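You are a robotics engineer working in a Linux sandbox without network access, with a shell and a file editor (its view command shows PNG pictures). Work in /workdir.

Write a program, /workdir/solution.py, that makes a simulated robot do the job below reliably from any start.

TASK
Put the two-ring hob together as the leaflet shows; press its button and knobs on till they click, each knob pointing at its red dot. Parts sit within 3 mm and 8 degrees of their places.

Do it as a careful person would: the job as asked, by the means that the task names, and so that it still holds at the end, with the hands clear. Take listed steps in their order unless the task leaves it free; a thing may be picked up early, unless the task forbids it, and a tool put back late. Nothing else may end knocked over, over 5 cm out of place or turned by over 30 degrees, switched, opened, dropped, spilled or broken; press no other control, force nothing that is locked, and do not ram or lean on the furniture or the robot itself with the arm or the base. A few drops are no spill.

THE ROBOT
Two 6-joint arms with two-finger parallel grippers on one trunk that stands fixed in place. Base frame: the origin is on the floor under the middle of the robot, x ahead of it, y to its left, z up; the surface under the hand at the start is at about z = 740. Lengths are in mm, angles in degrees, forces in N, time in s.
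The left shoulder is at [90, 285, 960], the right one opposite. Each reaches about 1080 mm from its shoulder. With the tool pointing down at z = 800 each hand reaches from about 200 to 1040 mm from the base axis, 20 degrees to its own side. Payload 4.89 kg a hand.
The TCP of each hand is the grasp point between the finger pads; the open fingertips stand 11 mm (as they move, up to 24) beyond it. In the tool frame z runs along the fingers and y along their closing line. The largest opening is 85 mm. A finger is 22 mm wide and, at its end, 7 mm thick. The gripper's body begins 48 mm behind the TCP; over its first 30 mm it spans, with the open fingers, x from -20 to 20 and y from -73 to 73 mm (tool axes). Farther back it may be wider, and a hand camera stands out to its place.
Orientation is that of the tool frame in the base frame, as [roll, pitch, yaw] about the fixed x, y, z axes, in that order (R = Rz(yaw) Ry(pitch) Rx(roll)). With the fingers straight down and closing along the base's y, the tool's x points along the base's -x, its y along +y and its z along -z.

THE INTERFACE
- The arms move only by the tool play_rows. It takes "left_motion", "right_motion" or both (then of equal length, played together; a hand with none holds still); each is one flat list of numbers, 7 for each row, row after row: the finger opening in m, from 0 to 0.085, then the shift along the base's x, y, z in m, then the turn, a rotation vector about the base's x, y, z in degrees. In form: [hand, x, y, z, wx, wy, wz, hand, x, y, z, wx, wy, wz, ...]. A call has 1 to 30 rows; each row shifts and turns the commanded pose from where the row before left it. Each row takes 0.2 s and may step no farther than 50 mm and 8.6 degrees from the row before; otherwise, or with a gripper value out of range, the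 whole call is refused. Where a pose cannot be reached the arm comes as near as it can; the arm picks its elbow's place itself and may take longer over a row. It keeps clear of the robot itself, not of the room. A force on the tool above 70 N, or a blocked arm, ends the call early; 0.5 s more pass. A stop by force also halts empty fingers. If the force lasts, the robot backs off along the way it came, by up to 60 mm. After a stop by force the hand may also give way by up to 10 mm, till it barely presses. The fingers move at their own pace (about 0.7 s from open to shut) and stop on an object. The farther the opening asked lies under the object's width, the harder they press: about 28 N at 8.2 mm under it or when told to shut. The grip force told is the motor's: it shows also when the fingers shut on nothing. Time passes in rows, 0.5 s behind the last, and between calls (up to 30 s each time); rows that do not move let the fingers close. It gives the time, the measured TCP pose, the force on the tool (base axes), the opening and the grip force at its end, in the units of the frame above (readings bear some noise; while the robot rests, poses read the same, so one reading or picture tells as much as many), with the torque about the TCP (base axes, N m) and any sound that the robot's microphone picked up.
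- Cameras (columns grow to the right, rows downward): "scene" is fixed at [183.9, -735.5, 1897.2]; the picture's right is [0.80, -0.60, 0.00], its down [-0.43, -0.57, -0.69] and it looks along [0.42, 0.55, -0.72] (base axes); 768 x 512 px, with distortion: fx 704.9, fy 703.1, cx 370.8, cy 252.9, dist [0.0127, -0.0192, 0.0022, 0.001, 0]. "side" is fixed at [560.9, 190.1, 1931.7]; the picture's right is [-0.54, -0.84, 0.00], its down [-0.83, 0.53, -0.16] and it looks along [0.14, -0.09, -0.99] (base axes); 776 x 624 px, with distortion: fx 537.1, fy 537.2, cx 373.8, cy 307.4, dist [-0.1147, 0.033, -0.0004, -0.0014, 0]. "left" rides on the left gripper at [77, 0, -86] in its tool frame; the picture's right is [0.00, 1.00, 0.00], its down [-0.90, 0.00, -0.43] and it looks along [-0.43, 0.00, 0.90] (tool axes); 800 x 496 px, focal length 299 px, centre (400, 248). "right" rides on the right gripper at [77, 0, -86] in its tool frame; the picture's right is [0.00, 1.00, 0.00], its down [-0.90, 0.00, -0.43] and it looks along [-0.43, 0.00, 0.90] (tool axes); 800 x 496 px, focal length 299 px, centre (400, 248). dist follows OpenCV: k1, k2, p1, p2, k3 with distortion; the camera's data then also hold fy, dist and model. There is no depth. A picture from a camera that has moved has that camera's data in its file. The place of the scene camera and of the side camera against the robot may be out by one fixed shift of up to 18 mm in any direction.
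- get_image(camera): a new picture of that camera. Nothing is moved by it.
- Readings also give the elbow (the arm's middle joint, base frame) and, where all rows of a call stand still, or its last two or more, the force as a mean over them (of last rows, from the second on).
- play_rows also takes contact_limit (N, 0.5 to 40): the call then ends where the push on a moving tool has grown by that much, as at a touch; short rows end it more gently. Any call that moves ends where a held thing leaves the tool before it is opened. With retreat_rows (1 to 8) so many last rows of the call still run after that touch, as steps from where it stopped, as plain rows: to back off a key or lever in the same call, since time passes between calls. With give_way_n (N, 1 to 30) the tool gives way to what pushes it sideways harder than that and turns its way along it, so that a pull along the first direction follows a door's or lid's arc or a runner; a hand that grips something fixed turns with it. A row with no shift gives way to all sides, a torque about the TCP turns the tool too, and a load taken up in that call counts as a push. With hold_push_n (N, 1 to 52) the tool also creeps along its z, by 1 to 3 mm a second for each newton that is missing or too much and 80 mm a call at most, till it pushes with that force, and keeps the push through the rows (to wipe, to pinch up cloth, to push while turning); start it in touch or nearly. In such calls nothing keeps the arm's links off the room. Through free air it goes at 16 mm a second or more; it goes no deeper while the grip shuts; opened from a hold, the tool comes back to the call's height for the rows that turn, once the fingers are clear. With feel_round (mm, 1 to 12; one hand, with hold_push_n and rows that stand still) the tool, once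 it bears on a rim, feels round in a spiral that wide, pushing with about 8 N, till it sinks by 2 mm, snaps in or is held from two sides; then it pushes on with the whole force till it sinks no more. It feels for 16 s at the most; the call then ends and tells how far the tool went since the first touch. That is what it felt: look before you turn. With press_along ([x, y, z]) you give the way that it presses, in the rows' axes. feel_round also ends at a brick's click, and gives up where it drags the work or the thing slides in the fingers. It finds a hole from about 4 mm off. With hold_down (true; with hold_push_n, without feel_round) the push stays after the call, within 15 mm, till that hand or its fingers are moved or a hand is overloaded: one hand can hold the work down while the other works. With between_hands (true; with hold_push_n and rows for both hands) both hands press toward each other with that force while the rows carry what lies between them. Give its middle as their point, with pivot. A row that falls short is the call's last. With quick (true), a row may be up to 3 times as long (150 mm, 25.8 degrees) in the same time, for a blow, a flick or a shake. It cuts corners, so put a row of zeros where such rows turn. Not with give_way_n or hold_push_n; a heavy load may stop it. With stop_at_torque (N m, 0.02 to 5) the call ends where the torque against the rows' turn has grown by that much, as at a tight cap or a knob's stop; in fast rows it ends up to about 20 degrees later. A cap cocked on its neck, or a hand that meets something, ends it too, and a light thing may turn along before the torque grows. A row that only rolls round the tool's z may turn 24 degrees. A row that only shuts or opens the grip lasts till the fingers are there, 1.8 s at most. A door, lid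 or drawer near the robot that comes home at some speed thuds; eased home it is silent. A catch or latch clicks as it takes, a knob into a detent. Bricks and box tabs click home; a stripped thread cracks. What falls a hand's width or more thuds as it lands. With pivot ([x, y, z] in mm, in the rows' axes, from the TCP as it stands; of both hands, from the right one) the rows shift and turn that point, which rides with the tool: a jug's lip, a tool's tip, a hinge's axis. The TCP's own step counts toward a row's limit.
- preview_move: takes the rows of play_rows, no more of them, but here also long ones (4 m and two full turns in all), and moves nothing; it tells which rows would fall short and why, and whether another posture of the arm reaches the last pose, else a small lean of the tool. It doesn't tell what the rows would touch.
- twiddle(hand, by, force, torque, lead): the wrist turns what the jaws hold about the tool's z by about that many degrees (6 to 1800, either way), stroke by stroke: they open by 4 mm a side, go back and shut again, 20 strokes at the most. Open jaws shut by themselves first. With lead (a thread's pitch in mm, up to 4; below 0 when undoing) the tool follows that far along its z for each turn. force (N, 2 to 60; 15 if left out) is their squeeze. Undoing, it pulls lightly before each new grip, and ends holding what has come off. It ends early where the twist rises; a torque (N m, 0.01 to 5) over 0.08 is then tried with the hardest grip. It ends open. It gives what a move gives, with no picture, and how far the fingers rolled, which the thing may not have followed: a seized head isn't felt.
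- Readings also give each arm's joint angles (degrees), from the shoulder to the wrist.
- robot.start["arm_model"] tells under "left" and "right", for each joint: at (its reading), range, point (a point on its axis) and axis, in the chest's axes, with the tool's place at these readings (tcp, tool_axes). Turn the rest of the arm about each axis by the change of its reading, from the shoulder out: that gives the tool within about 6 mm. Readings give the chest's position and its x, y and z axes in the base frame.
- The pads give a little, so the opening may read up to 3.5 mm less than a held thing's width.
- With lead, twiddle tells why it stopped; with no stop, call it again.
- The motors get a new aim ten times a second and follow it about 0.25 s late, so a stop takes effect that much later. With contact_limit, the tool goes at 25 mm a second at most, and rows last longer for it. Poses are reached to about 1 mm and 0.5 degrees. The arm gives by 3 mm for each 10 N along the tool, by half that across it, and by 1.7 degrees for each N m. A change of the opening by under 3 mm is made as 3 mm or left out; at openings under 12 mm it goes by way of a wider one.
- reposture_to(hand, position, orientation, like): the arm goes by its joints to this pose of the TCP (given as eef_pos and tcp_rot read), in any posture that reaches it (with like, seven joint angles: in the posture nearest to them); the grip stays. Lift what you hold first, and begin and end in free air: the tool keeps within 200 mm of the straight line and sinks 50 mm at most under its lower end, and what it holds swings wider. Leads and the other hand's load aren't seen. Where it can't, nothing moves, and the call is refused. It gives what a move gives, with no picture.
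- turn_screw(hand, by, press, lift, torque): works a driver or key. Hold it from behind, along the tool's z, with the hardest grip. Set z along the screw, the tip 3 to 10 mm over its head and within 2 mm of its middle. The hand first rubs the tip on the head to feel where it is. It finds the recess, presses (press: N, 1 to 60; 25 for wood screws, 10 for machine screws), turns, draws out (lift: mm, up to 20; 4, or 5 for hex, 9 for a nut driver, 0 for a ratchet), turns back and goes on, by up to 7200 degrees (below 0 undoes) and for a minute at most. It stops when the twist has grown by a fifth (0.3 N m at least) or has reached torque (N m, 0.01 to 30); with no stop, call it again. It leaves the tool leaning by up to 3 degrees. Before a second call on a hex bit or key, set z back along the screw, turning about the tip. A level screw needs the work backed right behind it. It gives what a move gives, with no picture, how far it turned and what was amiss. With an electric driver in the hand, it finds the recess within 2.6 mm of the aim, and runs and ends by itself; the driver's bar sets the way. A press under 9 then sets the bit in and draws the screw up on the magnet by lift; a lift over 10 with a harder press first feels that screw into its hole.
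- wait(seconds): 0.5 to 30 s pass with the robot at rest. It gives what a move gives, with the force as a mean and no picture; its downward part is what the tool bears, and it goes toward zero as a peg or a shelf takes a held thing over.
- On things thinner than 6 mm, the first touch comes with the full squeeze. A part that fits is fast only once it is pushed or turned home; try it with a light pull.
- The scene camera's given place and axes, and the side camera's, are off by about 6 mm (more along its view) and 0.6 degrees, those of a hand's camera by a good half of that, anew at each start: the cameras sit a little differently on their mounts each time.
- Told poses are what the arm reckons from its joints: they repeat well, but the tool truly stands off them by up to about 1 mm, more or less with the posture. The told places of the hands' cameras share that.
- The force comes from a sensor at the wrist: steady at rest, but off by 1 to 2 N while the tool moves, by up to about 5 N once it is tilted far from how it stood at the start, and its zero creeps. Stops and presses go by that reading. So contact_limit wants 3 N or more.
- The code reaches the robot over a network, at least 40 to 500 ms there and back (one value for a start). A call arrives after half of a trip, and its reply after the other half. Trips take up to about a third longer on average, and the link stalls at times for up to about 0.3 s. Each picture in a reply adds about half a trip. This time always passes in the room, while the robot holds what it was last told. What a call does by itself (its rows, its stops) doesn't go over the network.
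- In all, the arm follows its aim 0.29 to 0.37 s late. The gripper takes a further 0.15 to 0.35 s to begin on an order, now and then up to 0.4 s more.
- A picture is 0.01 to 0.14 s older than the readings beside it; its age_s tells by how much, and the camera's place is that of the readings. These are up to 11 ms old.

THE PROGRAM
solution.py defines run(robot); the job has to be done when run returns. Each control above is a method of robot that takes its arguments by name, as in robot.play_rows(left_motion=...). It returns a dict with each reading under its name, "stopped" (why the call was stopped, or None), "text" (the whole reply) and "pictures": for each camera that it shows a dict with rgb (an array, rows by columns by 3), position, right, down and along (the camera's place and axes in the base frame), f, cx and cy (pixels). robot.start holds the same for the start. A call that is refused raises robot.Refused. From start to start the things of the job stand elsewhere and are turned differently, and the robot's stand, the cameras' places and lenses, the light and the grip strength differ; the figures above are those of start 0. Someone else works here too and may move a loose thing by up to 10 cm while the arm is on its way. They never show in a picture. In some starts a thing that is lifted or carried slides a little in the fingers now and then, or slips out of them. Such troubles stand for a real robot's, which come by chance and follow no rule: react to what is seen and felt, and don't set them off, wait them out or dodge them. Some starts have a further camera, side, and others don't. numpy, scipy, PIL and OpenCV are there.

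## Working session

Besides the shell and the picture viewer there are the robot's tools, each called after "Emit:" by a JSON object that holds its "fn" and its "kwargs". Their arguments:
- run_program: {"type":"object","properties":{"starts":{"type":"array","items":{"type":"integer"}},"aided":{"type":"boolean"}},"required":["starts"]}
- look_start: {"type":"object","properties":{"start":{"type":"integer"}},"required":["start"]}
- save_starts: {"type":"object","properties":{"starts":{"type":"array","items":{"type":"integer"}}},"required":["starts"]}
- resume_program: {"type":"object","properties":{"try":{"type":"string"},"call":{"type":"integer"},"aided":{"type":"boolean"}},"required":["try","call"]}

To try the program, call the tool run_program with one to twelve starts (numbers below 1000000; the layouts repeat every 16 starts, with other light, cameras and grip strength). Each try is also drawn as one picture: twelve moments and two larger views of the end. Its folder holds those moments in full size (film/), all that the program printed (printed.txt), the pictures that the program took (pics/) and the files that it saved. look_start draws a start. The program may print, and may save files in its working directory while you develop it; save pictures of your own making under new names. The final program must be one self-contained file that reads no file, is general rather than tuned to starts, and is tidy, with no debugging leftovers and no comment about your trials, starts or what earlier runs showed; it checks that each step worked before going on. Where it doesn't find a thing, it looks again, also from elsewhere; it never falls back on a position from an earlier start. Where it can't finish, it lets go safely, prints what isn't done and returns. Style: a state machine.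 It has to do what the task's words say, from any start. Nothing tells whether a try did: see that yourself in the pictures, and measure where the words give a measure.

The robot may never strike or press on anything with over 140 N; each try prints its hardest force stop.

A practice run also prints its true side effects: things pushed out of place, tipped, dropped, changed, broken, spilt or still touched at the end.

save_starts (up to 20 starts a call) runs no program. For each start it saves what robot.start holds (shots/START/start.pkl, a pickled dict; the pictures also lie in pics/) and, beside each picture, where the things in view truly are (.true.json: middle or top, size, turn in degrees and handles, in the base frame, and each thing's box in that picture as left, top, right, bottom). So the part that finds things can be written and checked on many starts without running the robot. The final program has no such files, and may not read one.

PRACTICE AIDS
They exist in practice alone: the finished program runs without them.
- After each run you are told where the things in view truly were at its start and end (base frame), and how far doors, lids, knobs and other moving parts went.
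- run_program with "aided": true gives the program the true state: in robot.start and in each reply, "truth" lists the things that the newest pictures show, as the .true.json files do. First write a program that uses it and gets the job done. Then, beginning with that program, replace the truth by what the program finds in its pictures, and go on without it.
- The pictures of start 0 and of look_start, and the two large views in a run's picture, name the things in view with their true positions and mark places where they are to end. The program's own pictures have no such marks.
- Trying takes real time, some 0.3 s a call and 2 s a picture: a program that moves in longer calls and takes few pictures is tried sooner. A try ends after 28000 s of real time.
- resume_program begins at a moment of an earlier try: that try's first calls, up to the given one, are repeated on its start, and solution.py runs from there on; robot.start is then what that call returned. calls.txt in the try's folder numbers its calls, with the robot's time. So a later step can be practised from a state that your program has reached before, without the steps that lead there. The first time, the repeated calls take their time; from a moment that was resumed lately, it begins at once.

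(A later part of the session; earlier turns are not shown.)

```bash
cd /workdir && cat src/4_view.py src/5_parts.py
```

```text
# ---------------------------------------------------------------- pictures

def camera_frame(told, mount):
    """The camera's true frame, from the told one and the error of its mount."""
    return told @ Frame(mount[:3], turn(mount[3:]))


def pinhole(camera, lens, points):
    q = camera.local(points)
    return lens[1:] + lens[0] * q[..., :2] / np.maximum(q[..., 2:], 1.0)


def sample(image, uv, outside=0):
    """Bilinear samples of an image at an array of pixel positions."""
    flat = np.clip(uv, -9, 9999).astype(np.float32).reshape(-1, uv.shape[-2], 2)
    values = cv2.remap(image, flat, None, cv2.INTER_LINEAR, borderValue=outside)
    return values.reshape(uv.shape[:-1] + image.shape[2:])


class View:
    """One picture of a hand camera, with the gripper masked out."""

    def __init__(self, picture, mount, opening):
        axes = np.array([picture[k] for k in ("right", "down", "along")], float).T
        self.told = Frame(np.array(picture["position"], float), Rotation.from_matrix(axes).as_matrix())
        self.camera = camera_frame(self.told, mount)
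        self.lens = vec(picture["f"], picture["cx"], picture["cy"])
        self.rgb = cv2.GaussianBlur(np.asarray(picture["rgb"], np.float32), (0, 0), 0.7)
        self.tone = 40 * np.log(self.rgb + 25)
        self.free = np.zeros(self.rgb.shape[:2], np.float32)
        self.free[3:-3, 3:-3] = 1
        self._mask_gripper(opening)

    def _mask_gripper(self, opening):
        pitch = np.radians(25.45)
        axes = np.array([[0, 1, 0], [-np.cos(pitch), 0, -np.sin(pitch)], [-np.sin(pitch), 0, np.cos(pitch)]]).T
        tool = self.told @ Frame(CAMERA_IN_TOOL, axes).inverse()
        for outline, half in gripper_pieces(opening):
            self.mask(tool([(x, y, z) for y, z in outline for x in (-half, half)]))

    def mask(self, points, margin=4):
        """Hides the convex body with these corners."""
        hull = cv2.convexHull(np.clip(self.project(points), -5000, 5000).astype(np.int32))
        cv2.fillConvexPoly(self.free, hull, 0)
        cv2.polylines(self.free, [hull], True, 0, 2 * margin)

    def without(self, parts):
        """A copy of the view in which these parts are hidden."""
        view = copy.copy(self)
        view.free = self.free.copy()
        for part in parts:
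            for piece in part.pieces():
                view.mask(piece, 3)
        return view

    def project(self, points):
        return pinhole(self.camera, self.lens, points)

    def sees(self, points):
        return sample(self.free, self.project(points)) > 0.99

    def colours(self, points):
        """The colours at those of the points that are in sight."""
        return sample(self.rgb, self.project(points))[self.sees(points)]

    def pixel_size(self, point):
        return norm(point - self.camera.p) / self.lens[0]


@dataclass
class Edges:
    """Points on a thing's edges in its own frame, with the edges' directions. Where
    polarity is 1 the picture is brighter to the right of that direction, seen from above."""
    points: np.ndarray
    tangents: np.ndarray
    polarity: np.ndarray

    def __add__(self, other):
        return Edges(np.vstack([self.points, other.points]), np.vstack([self.tangents, other.tangents]),
                     np.r_[self.polarity, other.polarity])

    def __getitem__(self, keep):
        return Edges(self.points[keep], self.tangents[keep], self.polarity[keep])

    def __len__(self):
        return len(self.points)

    def in_picture(self, view, frame):
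        """Their pixel positions and the normals there."""
        uv = view.project(frame(self.points))
        along = unit(view.project(frame(self.points + 0.1 * self.tangents)) - uv)
        return uv, np.stack([-along[:, 1], along[:, 0]], -1)


def round_edge(radius, z, count=40, polarity=0):
    points = circle(radius, z, count)
    return Edges(points, unit(np.cross(UP, points)), np.full(count, polarity))


def straight_edge(start, end, count, polarity=0):
    points = np.linspace(start, end, count)
    return Edges(points, np.tile(unit(points[-1] - points[0]), (count, 1)), np.full(count, polarity))


def trace(view, uv, normals, polarity, reach):
    """For each point: how far along its normal the picture's edge lies, and whether there is one."""
    steps = np.arange(-reach - 1.0, reach + 1.01, 0.5)
    profile = sample(view.rgb, uv[:, None] + steps[:, None] * normals[:, None])
    slope = profile[:, 2:] - profile[:, :-2]
    strength = norm(slope)
    strength[polarity[:, None] * slope.sum(-1) < 0] = 0
    before, middle, after = strength[:, :-2], strength[:, 1:-1], strength[:, 2:]
    places = steps[2:-2]
    merit = np.where((middle >= before) & (middle > after), middle, 0) / (1 + (places / reach) ** 2)
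    rows, best = np.arange(len(uv)), merit.argmax(1)
    a, b, c = before[rows, best], middle[rows, best], after[rows, best]
    offset = places[best] + 0.25 * np.clip((a - c) / np.minimum(a - 2 * b + c, -1e-6), -1, 1)
    return offset, (merit[rows, best] > 0) & (b > 2.5 + 0.01 * profile.mean((1, 2)))


def fit_edges(view, outline, start, freedom, reaches=(3, 2, 1.5)):
    """Moves a frame till the edges given by outline(view, frame) lie on those of the picture.

    freedom holds how far each of x, y, z and the three turns may plausibly be off.
    Returns the frame and the share of the edge points in sight that agree with it.
    """
    freedom = np.asarray(freedom, float)
    change, frame = np.zeros(6), start
    for reach in reaches:
        edges = outline(view, frame)
        edges = edges[view.sees(frame(edges.points))] if len(edges) else edges
        if len(edges) < 6:
            return start, 0.0
        uv, normals = edges.in_picture(view, frame)
        offset, found = trace(view, uv, normals, edges.polarity, reach)
        points = frame(edges.points)
        shifts = np.stack([((view.project(points + 0.1 * e) - uv) * normals).sum(1) * 10 for e in np.eye(3)], 1)
        slope = np.hstack([shifts, np.radians(np.cross(points - frame.p, shifts))])[found]
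        miss, scaled = offset[found] + slope @ change, slope * freedom
        for scale in (reach, reach / 2, 0.5, 0.5):
            weighted = scaled.T / (1 + ((miss - slope @ change) / scale) ** 2) ** 2
            change = freedom * np.linalg.solve(weighted @ scaled + np.eye(6), weighted @ miss)
        frame = Frame(start.p + change[:3], turn(change[3:]) @ start.R)
    tolerance = 0.55 + 0.3 / view.pixel_size(frame.p)
    return frame, float(np.sum(abs(miss - slope @ change) < tolerance) / len(edges))


def grid(reach, step):
    """Level offsets on a square grid, as an array of rows and columns."""
    ticks = np.arange(-np.ceil(reach / step), np.ceil(reach / step) + 1) * step
    x, y = np.meshgrid(ticks, ticks, indexing="ij")
    return np.stack([x, y, 0 * x], -1)


def peaks(score, least, spacing, most):
    """Row and column of the highest local maxima."""
    top = (score >= cv2.dilate(score, np.ones((spacing, spacing), np.uint8))) & (score > least)
    places = np.argwhere(top)
    return [tuple(k) for k in places[np.argsort(-score[top])[:most]]]


# ---------------------------------------------------------------- finding the hob

def find_hob(view, plate_z):
    """The hob's frame, from the pattern of dark holes in its plate; None if it isn't in view."""
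    step = 1.5
    ahead = view.camera.p + view.camera.R[:, 2] * (plate_z - view.camera.p[2]) / view.camera.R[2, 2]
    places = ahead + grid(480, step)
    tone = sample(view.tone[..., 1], view.project(places))
    tone[~view.sees(places)] = 0
    rim = cv2.circle(np.zeros((15, 15), np.uint8), (7, 7), 7, 1)
    darkness = cv2.erode(tone, rim) - cv2.blur(tone, (3, 3))
    darkness[tone == 0] = 0
    spots = np.array([complex(*places[k][:2]) for k in peaks(darkness, 10, 9, 60)])
    model = HOLES[:, 0] + 1j * HOLES[:, 1]
    best, matches = None, 5.0
    for a, b in itertools.permutations(spots, 2):
        for m, n in itertools.combinations(model, 2):
            factor = (b - a) / (n - m)
            if abs(abs(factor) - 1) < 0.06 and factor.real > 0.5:
                gaps = abs((a + (model - m) * factor)[:, None] - spots).min(1)
                count = np.sum(np.maximum(0, 1 - (gaps / 5) ** 2))
                if count > matches:
                    best, matches = (a - m * factor, factor), count
    if best is None:
        return None
    origin = view.camera.p + (vec(best[0].real, best[0].imag, plate_z) - view.camera.p) / abs(best[1])
    return level(origin, np.degrees(np.angle(best[1])))


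def find_marks(view, hob, reach):
    """Pixel positions of the holes and red dots that are wholly in sight, by their numbers."""
    found = {}
    for k, (mark, radius) in enumerate(zip(hob(MARKS), MARK_RADII)):
        pixel = view.pixel_size(mark)
        if radius < 2.5 * pixel or not view.sees(mark + circle(radius + 2)).all():
            continue
        places = (mark + grid(reach, 0.7)).reshape(-1, 1, 3)
        inner, outer = (sample(view.tone[..., 1], view.project(places + circle(r, 0, 12)))
                        for r in (0.6 * radius, radius + 2 * pixel))
        contrast = np.percentile(outer, 20, axis=1) - inner.mean(1)
        if contrast.max() < 10:
            continue
        rim = round_edge(radius, 0, 20, 1)
        frame, share = fit_edges(view, lambda *_: rim, Frame(places[contrast.argmax(), 0]), [9, 9, 0, 0, 0, 0])
        if share >= 0.9:
            found[k] = view.project(frame.p)
    return found


def fit_hob(views, sightings, hob, mount, hob_freedom, mount_freedom):
    """The hob's frame and the camera's mount error that explain the sighted marks best.

    Returns them with the median miss in pixels. Each view may be a little off by itself.
    """
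    scale = np.r_[hob_freedom, mount_freedom, np.full(3 * len(views), 0.25)]

    def unpack(x):
        x = x * scale
        return level(hob.p + x[:3], hob.yaw + x[3]), mount + x[4:10], x[10:].reshape(-1, 3)

    def misses(x):
        frame, error, offsets = unpack(x)
        return np.concatenate([
            (pinhole(camera_frame(view.told, error), view.lens, frame(MARKS[list(seen)]) + offset)
             - list(seen.values())).ravel() for view, seen, offset in zip(views, sightings, offsets)])

    def residuals(x):
        miss = misses(x) / 0.25
        return np.r_[miss / (1 + (miss / 3) ** 2) ** 0.25, x]

    best = least_squares(residuals, np.zeros(len(scale))).x
    return unpack(best)[:2] + (float(np.median(abs(misses(best)))),)


# ---------------------------------------------------------------- finding the parts

@dataclass(eq=False)
class Part:
    """A part as it was last seen, with the shares of its edges that matched and that were in sight."""
    kind: Kind
    frame: Frame
    share: float = 1.0
    in_sight: float = 1.0

    @property
    def merit(self):
        """Grows with how much of the picture the part explains."""
        return self.share ** 2 * (self.in_sight * sum(24 + abs(rim[0]) for rim in self.kind.rims)) ** 0.5

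    def gap(self, points):
        q = self.frame.local(points)
        if self.kind is SUPPORT:
            level_part = np.sort(abs(q[..., :2]))[..., ::-1]
            folded = np.concatenate([level_part, q[..., 2:]], -1)
            return np.min([box_gap(folded, *BAR), box_gap(folded, LEG[0] * (1, 1, 0), LEG[1]),
                           ring_gap(q, 69.5, 30, 62, 21)], 0)
        if self.kind is DISH:
            return np.min([ring_gap(q, 58, 2), ring_gap(q, 58, 10, 49), ring_gap(q, 22, 15.4)], 0)
        return ring_gap(q, self.kind.radius, self.kind.height)

    def pieces(self):
        """The corners of convex bodies that together cover the part."""
        kind = self.kind
        if kind is not SUPPORT:
            waist = 10 if kind in (LARGE_BURNER, SMALL_BURNER) else kind.radius
            return [self.frame(np.vstack([circle(waist, 0), circle(kind.radius / 2, kind.height, 8),
                                          circle(kind.radius, kind.band[0]), circle(kind.radius, kind.rims[0][1])]))]
        leg = np.vstack([corners(LEG), vec(66, 0, 0), vec(70, 0, 45)])
        arc = corners(((61, -14, 21), (69.5, 14, 30)))
        return ([self.frame(piece @ turn(yaw * UP)) for piece in (corners(BAR), leg) for yaw in QUARTERS]
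                + [self.frame(arc @ turn(yaw * UP)) for yaw in np.arange(0, 360, 22.5)])

    def points(self):
        return np.vstack(self.pieces())


def wall_edges(eye, radius, top, foot, polarity):
    """A round wall's outline from the eye: its foot where it faces the eye, else its top."""
    edges = round_edge(abs(radius), top, int(24 + abs(radius)), polarity * int(np.sign(radius)))
    facing = np.sign(radius) * ((eye - edges.points) * edges.points)[:, :2].sum(1) > 0
    edges.points[facing, 2] = foot
    return edges


def box_edges(eye, box, yaw, polarity):
    """The outline from the eye of a box that is turned about the part's axis."""
    axes = turn(yaw * UP)
    eye, bounds = eye @ axes, np.array(box)
    faces = [(a, s, (eye[a] - bounds[s, a]) * (2 * s - 1) > 0) for a in range(3) for s in (0, 1)]
    outline = []
    for (a, s, seen), (b, t, also_seen) in itertools.permutations(faces, 2):
        if a != b and seen and not also_seen:
            ends = bounds.copy()
            ends[:, a], ends[:, b] = bounds[s, a], bounds[t, b]
            along = np.cross(np.eye(3)[a] * (2 * s - 1), np.eye(3)[b] * (2 * t - 1))
            start, end = ends[::int(along.sum())]
            count = int(norm(end - start) / 3)
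            if count:
                points = start + np.outer((np.arange(count) + 0.5) / count, end - start)
                outline.append(Edges(points @ axes.T, np.tile(axes @ along, (count, 1)), np.full(count, polarity)))
    return sum(outline[1:], outline[0])


def outline_of(kind):
    """The function that gives the edges which a part of this kind shows to a view."""
    def outline(view, frame):
        eye = frame.local(view.camera.p)
        pieces = [wall_edges(eye, *rim, int(kind is SUPPORT)) for rim in kind.rims]
        if kind is SUPPORT:
            pieces += [box_edges(eye, box, yaw, 1) for box in (BAR, LEG) for yaw in QUARTERS]
        if kind is KNOB:
            pieces.append(box_edges(eye, POINTER, 0, -1))
        return sum(pieces[1:], pieces[0])
    return outline


def roundness(view, places, step, rims):
    """For each place on a grid: how well the picture's edges run along these rims around it, up to 1."""
    score = 0
    for radius, top, _ in rims:
        uv = view.project(places + top * UP)
        tone = sample(view.tone, uv)
        slope = cv2.Sobel(tone, -1, 0, 1, scale=1 / 8) + 1j * cv2.Sobel(tone, -1, 1, 0, scale=1 / 8)
        doubled = (slope ** 2).sum(-1)
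        doubled *= cv2.erode(sample(view.free, uv), None) / (abs(doubled) + 2 * step ** 2)
        offsets = grid(abs(radius) + 2 * step, step)
        ring = np.maximum(0, 1 - abs(norm(offsets) - abs(radius)) / (1.3 * step))
        kernel = ring / ring.sum() * np.exp(2j * np.radians(bearing(offsets)))
        score = score + sum(cv2.filter2D(np.float32(half(doubled)), -1, half(kernel), borderType=cv2.BORDER_CONSTANT)
                            for half in (np.real, np.imag))
    return score / len(rims)


def has_finish(view, kind, frame):
    """Whether the colour of the part's face, taken against the ground around it, suits its kind."""
    face = view.colours(frame(circle(*kind.face)))
    ground = view.colours(frame(np.vstack([circle(kind.radius + gap) for gap in (8, 14, 20)])))
    if len(face) < 5 or len(ground) < 5:
        return False
    red, green, blue = np.log((np.median(face, 0) + 8) / (np.percentile(ground, 65, axis=0) + 8))
    return {"steel": green > -0.35 and blue - red > 0.15,
            "black": green < (0.1 if kind is SUPPORT else -0.1) and blue - red > 0.1,
            "brass": green - red > -0.3 and (blue - red < 0.1 or green > 0.3),
            "red": green - red < -0.35}[kind.finish]


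def with_yaw(view, kind, frame):
    """The frame turned about its axis to where the knob's white mark or the support's bars are seen."""
    if not kind.period:
        return frame
    yaws = np.arange(0, kind.period, 2.0)
    if kind is KNOB:
        spokes, sign = np.linspace(4, 14, 8)[:, None] * heading(yaws)[:, None] + kind.height * UP, 1
    else:
        bars = heading(yaws[:, None, None] + np.arange(0, 360, 90)[:, None]) * np.linspace(32, 66, 12)[:, None]
        spokes, sign = bars.reshape(len(yaws), -1, 3) + 67 * UP, -1
    tone = sample(view.tone, view.project(frame(spokes))).mean((1, 2))
    return frame @ level(np.zeros(3), yaws[np.argmax(sign * tone)])


def fit_part(view, kind, start, shift, sink=0.0, lean=0.0, reaches=(3, 2, 1.5)):
    """The part fitted to a picture from a start that may be off sideways, in height and in lean."""
    outline = outline_of(kind)
    frame, share = fit_edges(view, outline, start, [shift, shift, sink, lean, lean, 5 * bool(kind.period)], reaches)
    in_sight = view.sees(frame(outline(view, frame).points)).mean()
    return Part(kind, frame, share / (0.75 if kind is SUPPORT else 1), in_sight)


def fit_held(view, kind, tool, held):
    """The part in the fingers, also where it has slid or pivoted between the pads."""
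    as_taken = fit_part(view, kind, tool @ held, 1, 1, 2, (5, 3, 1.5))
    if as_taken.share > 0.8:
        return as_taken
    pad = vec(0, 0, tip_reach(kind.width) - 5)
    guesses = [tool @ Frame(pad + (x, 0, z), turn([0, angle, 0])) @ Frame(-pad) @ held
               for angle in (0, -6, 6, -13, 13, -22, 22) for x, z in ((0, 0), (0, 4), (0, 8), (-5, 2), (5, 2))]
    moved = max((fit_part(view, kind, guess, 3, 3, 4, (8, 5, 3, 1.5)) for guess in guesses), key=lambda fit: fit.merit)
    return moved if moved.share > as_taken.share + 0.12 else as_taken


def fit_hanging_support(view, upright):
    """A support that leans because some of its legs hang over the table's edge."""
    ring, fits = upright(28 * UP), []
    for tilt, way in itertools.product((9, 18), range(0, 360, 45)):
        drop = 45 * np.sin(np.radians(tilt))
        centre = ring + (ring - view.camera.p) * drop / (view.camera.p[2] - ring[2])
        start = Frame(centre, turn(tilt * heading(way))) @ Frame(-28 * UP)
        fits.append(fit_part(view, SUPPORT, with_yaw(view, SUPPORT, start), 5, 5, 5, (8, 6, 4, 2, 1.5)))
    return max(fits, key=lambda part: part.share)


def overlap(a, b):
    return norm((a.frame.p - b.frame.p)[:2]) < 0.85 * (a.kind.radius + b.kind.radius) - 30 * (SUPPORT in (a.kind, b.kind))


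def find_parts(view, kinds, centre, reach):
    """The parts of these kinds that stand within reach of centre, at its height."""
    step = float(np.clip(view.pixel_size(centre), 0.7, 1.2))
    found = []
    for kind in kinds:
        places = centre + grid(reach + kind.radius, step)
        score = roundness(view, places, step, kind.rims)
        score[norm(places - centre) > reach] = 0
        for peak in peaks(score, 0.2 if kind is SUPPORT else 0.35, 15, 3 if kind is SUPPORT else 8):
            part = fit_part(view, kind, with_yaw(view, kind, Frame(places[peak])), 3)
            if kind is SUPPORT and part.share < 0.7 and part.in_sight > 0.6 and not any(
                    overlap(part, other) for other in found):
                part = max(part, fit_hanging_support(view, part.frame), key=lambda fit: fit.share)
            if part.share > 0.7 and part.share * part.in_sight > 0.5 and has_finish(view, kind, part.frame):
                found.append(part)
    kept = []
    for part in sorted(found, key=lambda part: -part.merit):
        if not any(overlap(part, other) for other in kept):
            kept.append(part)
    return kept


def plate_outline(view, hob):
    """The holes, the red dots and those edges of the plate that hide its sides."""
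    edges = box_edges(hob.local(view.camera.p), BODY, 0, -1)[::3]
    edges = edges[edges.points[:, 2] == 0]
    for mark, radius in zip(MARKS, MARK_RADII):
        rim = round_edge(radius, 0, 12, 1)
        edges += replace(rim, points=rim.points + mark)
    return edges
```

```bash
cd /workdir && cat src/6_bench.py src/7_arm.py src/8_plan.py
```

```text
# ---------------------------------------------------------------- what stands on the table

class Bench:
    """The hob, its leaflet's stand, the loose parts and the fitted ones."""

    def __init__(self, hob):
        self.hob = hob
        self.loose = []
        self.fitted = {}    # slot -> the part's frame on the hob

    @property
    def table(self):
        return self.hob.p[2] - PLATE_HEIGHT

    def parts(self):
        return self.loose + [Part(slot.kind, self.hob @ frame) for slot, frame in self.fitted.items()]

    def missing(self, kind):
        """How many parts of a kind are neither fitted nor known to lie about."""
        return sum(slot.kind is kind for slot in SLOTS) - sum(part.kind is kind for part in self.parts())

    def forget(self, part):
        self.loose = [other for other in self.loose if other is not part]

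    def gap(self, points, without=None, floor=True):
        """How far points are from the nearest thing; with floor, from the table and the hob's plate too."""
        q = self.hob.local(points)
        slope = (LEAFLET_FOOT - q) @ turn([0, LEAFLET_LEAN, 0])[:, 0]
        leaflet = np.max([slope, abs(q[..., 1]) - LEAFLET_HALF_WIDTH, q[..., 2] - LEAFLET_TOP, -10 - q[..., 2]], 0)
        low, high = q.reshape(-1, 3).min(0), q.reshape(-1, 3).max(0)
        gaps = [leaflet] + [box_gap(q, *box) for box in (GAS_INLET, STAND_BOARD, STAND_LEGS) + OTHER_WORK
                            if np.all(box[0] < high + 30) and np.all(box[1] > low - 30)]
        body = box_gap(q, *BODY)
        if floor:
            gaps += [body, q[..., 2] + PLATE_HEIGHT]
        else:
            gaps.append(np.where(box_gap(q[..., :2], BODY[0][:2], BODY[1][:2]) < 0, 99, body))
        if low[2] < 50:
            half = np.stack([q[..., 0], abs(q[..., 1]), q[..., 2]], -1)
            gaps += [ring_gap(half - (x, y, 0), radius, height) for x, y, radius, height in
                     ((0, POST_Y, 17, 18.5), (STEM_X, STEM_Y, 10.5, 7), (STEM_X, STEM_Y, 3, 22), (STEM_X, 0, 3.5, 12))]
        gaps += [part.gap(points) for part in self.parts() if part is not without
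                 and box_gap(self.hob.local(part.frame.p), low, high) < part.kind.radius + part.kind.height + 20]
        return np.min(gaps, 0)

    def mask_hob(self, view):
        """Hides the hob, what is fitted on it and the leaflet's stand in a picture of the table."""
        for box in (BODY, STAND_BOARD):
            view.mask(self.hob(corners(box)[1::2]), 1)
        for slot, frame in self.fitted.items():
            if slot.kind is not SUPPORT:
                view.mask(Part(slot.kind, self.hob @ frame).points(), 1)

    def observe(self, view, centre, reach):
        """Brings the loose parts up to date from a picture of the table; returns those that it shows."""
        self.mask_hob(view)
        wanted = [slot.kind for slot in SLOTS if slot not in self.fitted]
        seen = find_parts(view, [kind for kind in KINDS if kind in wanted], np.r_[centre[:2], self.table], reach)
        for part in seen:
            rivals = [old for old in self.loose if overlap(part, old)]
            if any(old.merit > part.merit * (1.3 if old.kind is part.kind else 1) for old in rivals):
                continue
            self.loose = [old for old in self.loose if old not in rivals]
            alike = [old for old in self.loose if old.kind is part.kind]
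            moved = [old for old in alike if old not in seen and norm(old.frame.p - part.frame.p) < 130]
            if moved and len(alike) >= wanted.count(part.kind):
                self.loose.remove(min(moved, key=lambda old: norm(old.frame.p - part.frame.p)))
            self.loose.append(part)
        return seen


# ---------------------------------------------------------------- the arms

TOUCH = 4.0
JOINT_STEP = 0.55   # turns of the tool below this aren't worth correcting


class Trouble(Exception):
    """A step didn't work; the message says why."""


class Arm:
    """One arm: its reach, its motions and its camera."""

    def __init__(self, robot, side):
        self.robot, self.side = robot, side
        self.sign = 1 if side == "left" else -1
        model = robot.start["arm_model"][side]
        points, axes = np.array(model["point"]) + robot.start["chest position"], np.array(model["axis"])
        across = self.sign * axes[1]
        links = np.diff(points[[1, 3, 4]], axis=0)
        self.base = points[0]
        self.length = norm(links - np.outer(links @ across, across)).sum()
        self.offset = (points[0] - points[5]) @ across
        self.wrist_link = abs((points[6] - points[5]) @ axes[5])
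        self.hand_length = points[5][2] - model["tcp"][2] - robot.start["chest position"][2]
        self.roll_limit = model["range"][6][1]
        self.mount = np.zeros(6)
        self.hob = None
        self.opening = FULL_OPENING
        self.sounds = ""
        self.pose = Pose(np.zeros(3), -self.sign * 180)
        self.note(robot.start)
        self.pose = Pose.of(self.tool, self.pose.yaw)

    def note(self, reply):
        self.reply = reply  # DEV
        angles = Rotation.from_euler("xyz", reply[self.side + "_tcp_rot"], degrees=True)
        self.tool = Frame(vec(*reply[self.side + "_eef_pos"]), angles.as_matrix())
        self.pose = replace(self.pose, p=self.tool.p)
        self.width = reply[self.side + "_gripper_width"]
        self.sounds += str(reply.get("heard", ""))
        return reply

    def posture(self, pose):
        """The wrist's two centres, the reach to spare and the roll of the last joint at a pose."""
        x, _, z = pose.frame.R.T
        centre = pose.p - self.hand_length * z
        span = max(norm((centre - self.base)[:2]), self.offset + 1)
        swing = bearing(centre - self.base) + self.sign * np.degrees(np.arcsin(self.offset / span))
        across = heading(swing + 90)
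        link = unit(np.cross(z, across))
        inner = centre - self.wrist_link * link + self.sign * self.offset * across
        rough = self.sign * (pose.yaw - swing) + 180
        exact = self.sign * np.degrees(np.arctan2(np.cross(link, x) @ z, -link @ x))
        return centre, inner, self.length - norm(inner - self.base), rough + wrap(exact - rough)

    def reaches(self, pose, spare=6.0, spare_roll=5.0):
        _, _, left_over, roll = self.posture(pose)
        return left_over >= spare and abs(roll) <= self.roll_limit - spare_roll

    def unwrapped(self, yaws, point):
        """These yaws as they count within the one turn that the wrist can make over a point."""
        middle = self.outward(point, 170)
        return middle + wrap(yaws - middle)

    def outward(self, point, offset=15.0):
        """The yaw that turns the camera's side away from the shoulder, short by an offset."""
        return float(bearing(point - self.base)) - self.sign * offset

    def raised(self, pose, z):
        """The pose lifted as far toward the height z as the arm reaches."""
        heights = np.linspace(z, pose.p[2], 12)
        return next((pose.at_height(h) for h in heights if self.reaches(pose.at_height(h), 3, 1)), pose)

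    def drawn_in(self, pose, distance):
        """The pose moved toward the shoulder, with the wrist eased away from the ends of its turn."""
        ease = np.clip(self.outward(pose.p, 170) - pose.yaw, -distance / 5, distance / 5)
        return replace(pose, p=pose.p - distance * heading(bearing(pose.p - self.base)), yaw=pose.yaw + ease)

    def path(self, start, goal, step, angle=8.0):
        """Evenly spaced poses from start to goal, without the first."""
        count = max(1, int(np.ceil(max(norm(goal.p - start.p) / step, start.swing_to(goal) / angle))))
        return [start.toward(goal, (k + 1) / count) for k in range(count)]

    def play(self, rows, **options):
        motion = [float(v) for row in rows for v in (self.opening / 1000, *(row[:3] / 1000), *row[3:])]
        return self.note(self.robot.play_rows(**{self.side + "_motion": motion}, **options))

    def move(self, goal, step=40.0, touch=None):
        """Goes straight to a pose; with touch, only till that force. Returns whether it touched."""
        for _ in range(2):
            if self.stroke(goal, step, touch):
                return True
            if norm(goal.p - self.tool.p) < 5:
                return False
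        self.pose = Pose.of(self.tool, goal.yaw)
        raise Trouble(f"the {self.side} arm fell short of its pose")

    def stroke(self, goal, step, touch):
        start = self.pose
        poses = self.path(start, goal, step, min(7.5, step / 4 + 1))
        slack = turn_vector(self.tool.R @ start.frame.R.T)
        slack *= norm(slack) > JOINT_STEP
        frames = [Frame(q.p, turn(slack * max(0, 1 - k / min(len(poses), 8))) @ q.frame.R)
                  for k, q in enumerate([start] + poses)]
        rows = [np.r_[b.p - a.p, turn_vector(b.R @ a.R.T)] for a, b in zip(frames, frames[1:])]
        options = {"contact_limit": touch} if touch else {}
        for first in range(0, len(rows), 30):
            stopped = self.play(rows[first:first + 30], **options)["stopped"]
            if stopped:
                gaps = [norm(q.p - self.tool.p) + 2 * norm(turn_vector(q.frame.R @ self.tool.R.T))
                        for q in [start] + poses]
                self.pose = replace(([start] + poses)[int(np.argmin(gaps))], p=self.tool.p)
                return self.touched(stopped, touch)
        self.pose = replace(goal, p=self.tool.p)
        return False

    def nudge(self, shift, step, touch=TOUCH):
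        """Shifts the tool without turning it, first sideways, till it touches; returns whether it did."""
        count = max(1, int(np.ceil(abs(shift[2]) / step)))
        rows = np.zeros((count, 6))
        rows[0, :2], rows[:, 2] = shift[:2], shift[2] / count
        return self.touched(self.play(rows, contact_limit=touch)["stopped"], touch)

    def touched(self, stopped, touch):
        """Whether a call ended at the touch that was asked for; any other stop is trouble."""
        if stopped and not (touch and "as much as was asked" in stopped):
            raise Trouble(f"the {self.side} arm {stopped}")
        return bool(stopped)

    def push(self, force):
        """Presses straight down with a force."""
        self.play([np.zeros(6)] * 8, hold_push_n=force, press_along=[0, 0, -1])

    def grip(self, opening):
        self.opening = min(opening, FULL_OPENING)
        self.play([np.zeros(6)])

    def look(self):
        reply = self.robot.get_image(camera=self.side)
        return View(reply["pictures"][self.side], self.mount, self.width)

    def viewpoint(self, target, yaw, tilt, height):
        """A pose within reach whose camera, at that height over the target, has it in the free part of its picture."""
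        axes = Pose(np.zeros(3), yaw, tilt).frame
        sight = axes(vec(-0.25, 0, 0.97))
        pose = Pose(target + sight * height / sight[2] - axes(CAMERA_IN_TOOL), yaw, tilt)
        while self.posture(pose)[2] < 12:
            pose = pose.shifted(-8 * heading(bearing(pose.p - self.base)))
        return pose


# ---------------------------------------------------------------- planning

TILTS = (0, 10, 20, -10, 28, -20, 35, -30)
STANDOFF = 50.0
WRIST_RADIUS = 65.0
DETOUR_COST = 6.0


@dataclass
class Reach:
    """A tool pose at a part or at its place, the way out of it, and what speaks against it."""
    pose: Pose
    out: np.ndarray
    cost: float

    @property
    def hover(self):
        return self.pose.shifted(self.out)


@dataclass
class Plan:
    """How an arm takes a part to a slot or, without one, to a free spot on the table."""
    arm: Arm
    part: Part
    pick: Reach
    place: Reach
    goal: Frame
    slot: Slot
    lowest: float   # the height on the part down to which the fingertips go
    cost: float


def clearance(bench, arm, poses, opening, load=(), without=None, floor=True):
    """For each pose, how far the hand and its load (points in the tool's frame) are from other things."""
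    shape = np.vstack([hand_points(round(opening)), np.reshape(load, (-1, 3))])
    wrists = np.array([arm.posture(pose)[:2] for pose in poses])
    return np.minimum(bench.gap(np.array([pose.frame(shape) for pose in poses]), without, floor).min(1),
                      bench.gap(wrists, without).min(1) - WRIST_RADIUS)


def crowding(gaps):
    gap = np.min(gaps)
    return np.inf if gap < 1.5 else 24 / min(gap, 12) - 2


def in_sight(bench, part, pose):
    """The share of a part's rim that nothing hides from the camera at this pose."""
    rim = part.frame(circle(*part.kind.rims[0][:2], 12))
    rays = rim + np.linspace(0.03, 0.9, 20)[:, None, None] * (pose.frame(CAMERA_IN_TOOL) - rim)
    return np.mean(bench.gap(rays, part).min(0) > 0)


def picking(bench, arm, part, yaw, tilt, lowest):
    """The best way to take a part with this yaw and tilt, or None."""
    pose = grasp_pose(part.kind, part.frame, yaw, tilt, lowest)
    if not arm.reaches(pose):
        return None
    opening = open_for(part.kind)
    gap = clearance(bench, arm, [pose], opening, (), part, False)
    if crowding(gap) == np.inf:
        return None
    options = []
    for slant in (0, 30, -30):
        out = STANDOFF * (UP + np.tan(np.radians(slant)) * heading(yaw))
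        way = [pose.shifted(out * share) for share in (0.2, 0.4, 0.7, 1)]
        if arm.reaches(way[-1]):
            gaps = np.r_[gap, clearance(bench, arm, way, opening, pose.frame.local(part.points()), part, False)]
            hidden = 1 - in_sight(bench, part, way[-1])
            cost = crowding(gaps) + abs(slant) / 30 + (8 * hidden if hidden < 0.4 else np.inf)
            options.append(Reach(pose, out, cost))
            if options[-1].cost < 1:
                break
    return min((option for option in options if option.cost < np.inf), key=lambda option: option.cost, default=None)


def placing(bench, arm, part, pose):
    """The way to put a part down with the tool at this pose, or None."""
    reach = Reach(pose, STANDOFF * UP, np.inf)
    if arm.reaches(pose, 10) and arm.reaches(reach.hover):
        reach.cost = crowding(clearance(bench, arm, [pose, reach.hover], open_for(part.kind), (), part, False) + 1)
    return reach if reach.cost < np.inf else None


def tilt_cost(kind, tilt):
    """Tilted pads have little hold on a low part, and a camera swung down sees badly."""
    ideal = 10 if kind is SUPPORT else 0
    return ((tilt - ideal) / (kind.band[1] - kind.band[0] + 3)) ** 2 + 0.15 * max(-tilt, 0)


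def best_plan(bench, arm, part, seat, slot, shunned, ceiling=np.inf):
    """The arm's cheapest plan below the ceiling for taking a part to a seat, or None."""
    kind, best = part.kind, None
    on_table = part.frame.p[2] < bench.table + 5 and part.frame.tilt < 5 and kind is not DISH and kind is not SUPPORT
    lowest = 1.5 + (max(kind.band[1] - 16, 0) if on_table and slot is None else kind.band[0])
    picks = np.arange(0, 360, 90) + part.frame.yaw if kind is SUPPORT else np.arange(0, 360, 10.0)
    if kind is KNOB:
        picks = picks[abs(wrap(picks - part.frame.yaw, 180)) < 55]
    for tilt in sorted(TILTS, key=lambda t: tilt_cost(kind, t)):
        base = tilt_cost(kind, tilt) * (1 if slot else 0.3)
        if base >= ceiling:
            break

        @functools.lru_cache(None)
        def place_at(yaw):
            return placing(bench, arm, part, grasp_pose(kind, seat, yaw, tilt, lowest))

        for yaw in arm.unwrapped(picks, part.frame.p):
            if any(other is arm and abs(wrap(yaw - y, 180)) < 25 and abs(tilt - t) < 15 for other, y, t in shunned):
                continue
            pick = picking(bench, arm, part, yaw, tilt, lowest)
            if pick is None or base + pick.cost >= ceiling:
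                continue
            if slot and kind.period:
                places = yaw + seat.yaw - part.frame.yaw + np.arange(0, 360, kind.period)
            else:
                places = np.arange(0, 360, 10.0)
            natural = yaw + wrap(bearing(seat.p - arm.base) - bearing(part.frame.p - arm.base))
            for to in sorted(arm.unwrapped(places, seat.p), key=lambda to: abs(to - natural)):
                cost = base + pick.cost + abs(to - natural) / 90 + abs(yaw - arm.outward(part.frame.p, 60)) / 200
                place = place_at(round(to, 1)) if cost < ceiling else None
                if place and cost + place.cost < ceiling:
                    ceiling = cost + place.cost
                    best = Plan(arm, part, pick, place, seat, slot, lowest, ceiling)
    return best


def free_spots(bench, part, slot):
    """Level frames on the table with room for a part and the fingers, best first for going on to the slot."""
    radius = part.kind.radius
    spots = bench.hob([(x, y, -PLATE_HEIGHT) for x in range(-265 + radius, -40, 20) for y in range(-400, 401, 20)])
    room = np.min([bench.gap(spots + z * UP, part, False) for z in (5, 27)], 0) - radius
    room[box_gap(bench.hob.local(spots), *BODY) < radius] = 0
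    merit = np.minimum(room, 45) - abs(bench.hob.local(spots)[:, 1] - 0.5 * slot.seat.p[1]) / 12
    chosen = []
    for k in np.argsort(-merit):
        if room[k] > 15 and all(norm(spots[k] - other) > 60 for other in chosen + [part.frame.p]):
            chosen.append(spots[k])
    return [level(spot) for spot in chosen[:6]]


def plan_for(bench, arms, part, slot, shunned, may_detour):
    """The best plan for taking a part to its slot, or first to a better spot on the table; None if there is none."""
    best = None
    for arm in sorted(arms, key=lambda arm: -arm.sign * slot.seat.p[1]):
        best = best_plan(bench, arm, part, bench.hob @ slot.seat, slot, shunned, best.cost - 0.5 if best else np.inf) or best
    if best and (best.cost < DETOUR_COST or not may_detour):
        return best
    for spot in free_spots(bench, part, slot):
        detour = None
        for arm in arms:
            detour = best_plan(bench, arm, part, spot, None, shunned, detour.cost if detour else np.inf) or detour
        if detour:
            return best if best and best.cost < detour.cost + DETOUR_COST / 2 else detour
    return best


def route(bench, arm, goal, load=(), without=None):
    """Waypoints from the arm's pose to the goal that keep clear of things; the lowest and shortest that do."""
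    start, opening = arm.pose, max(arm.opening, arm.width)
    at_ends = clearance(bench, arm, [start, goal], opening, load, without)

    def is_free(poses, margin, widening):
        """The margin may be less near the ends, where the hand has to come close."""
        away = norm(np.array([[(pose.p - end.p)[:2] for end in (start, goal)] for pose in poses]))
        needed = np.minimum(margin, (at_ends - 1 + widening * away).min(1))
        return np.all(clearance(bench, arm, poses, opening, load, without) >= needed)

    top = max(start.p[2], goal.p[2])
    shapes = sorted(itertools.product((0, 60, 130, 220), (0, 15, 30, 50, 75, 105, 140, 200)), key=sum)
    for (margin, widening), (pull, rise) in itertools.product(((22, 0.15), (10, 0)), shapes):
        ends = [arm.raised(pose, top + rise) for pose in (start, goal)]
        inner = [arm.drawn_in(pose, pull).at_height(top + rise) for pose in ends]
        points = [ends[0], *inner, ends[1], goal]
        points = [b for a, b in zip([start] + points, points) if norm(b.p - a.p) + a.swing_to(b) > 0.5]
        poses = [pose for a, b in zip([start] + points, points) for pose in arm.path(a, b, 15, 10)]
        if (all(arm.reaches(pose, 2, 1) for pose in poses)
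                and all(is_free(poses[k:k + 6], margin, widening) for k in range(0, len(poses), 6))):
            return points
    return None
```

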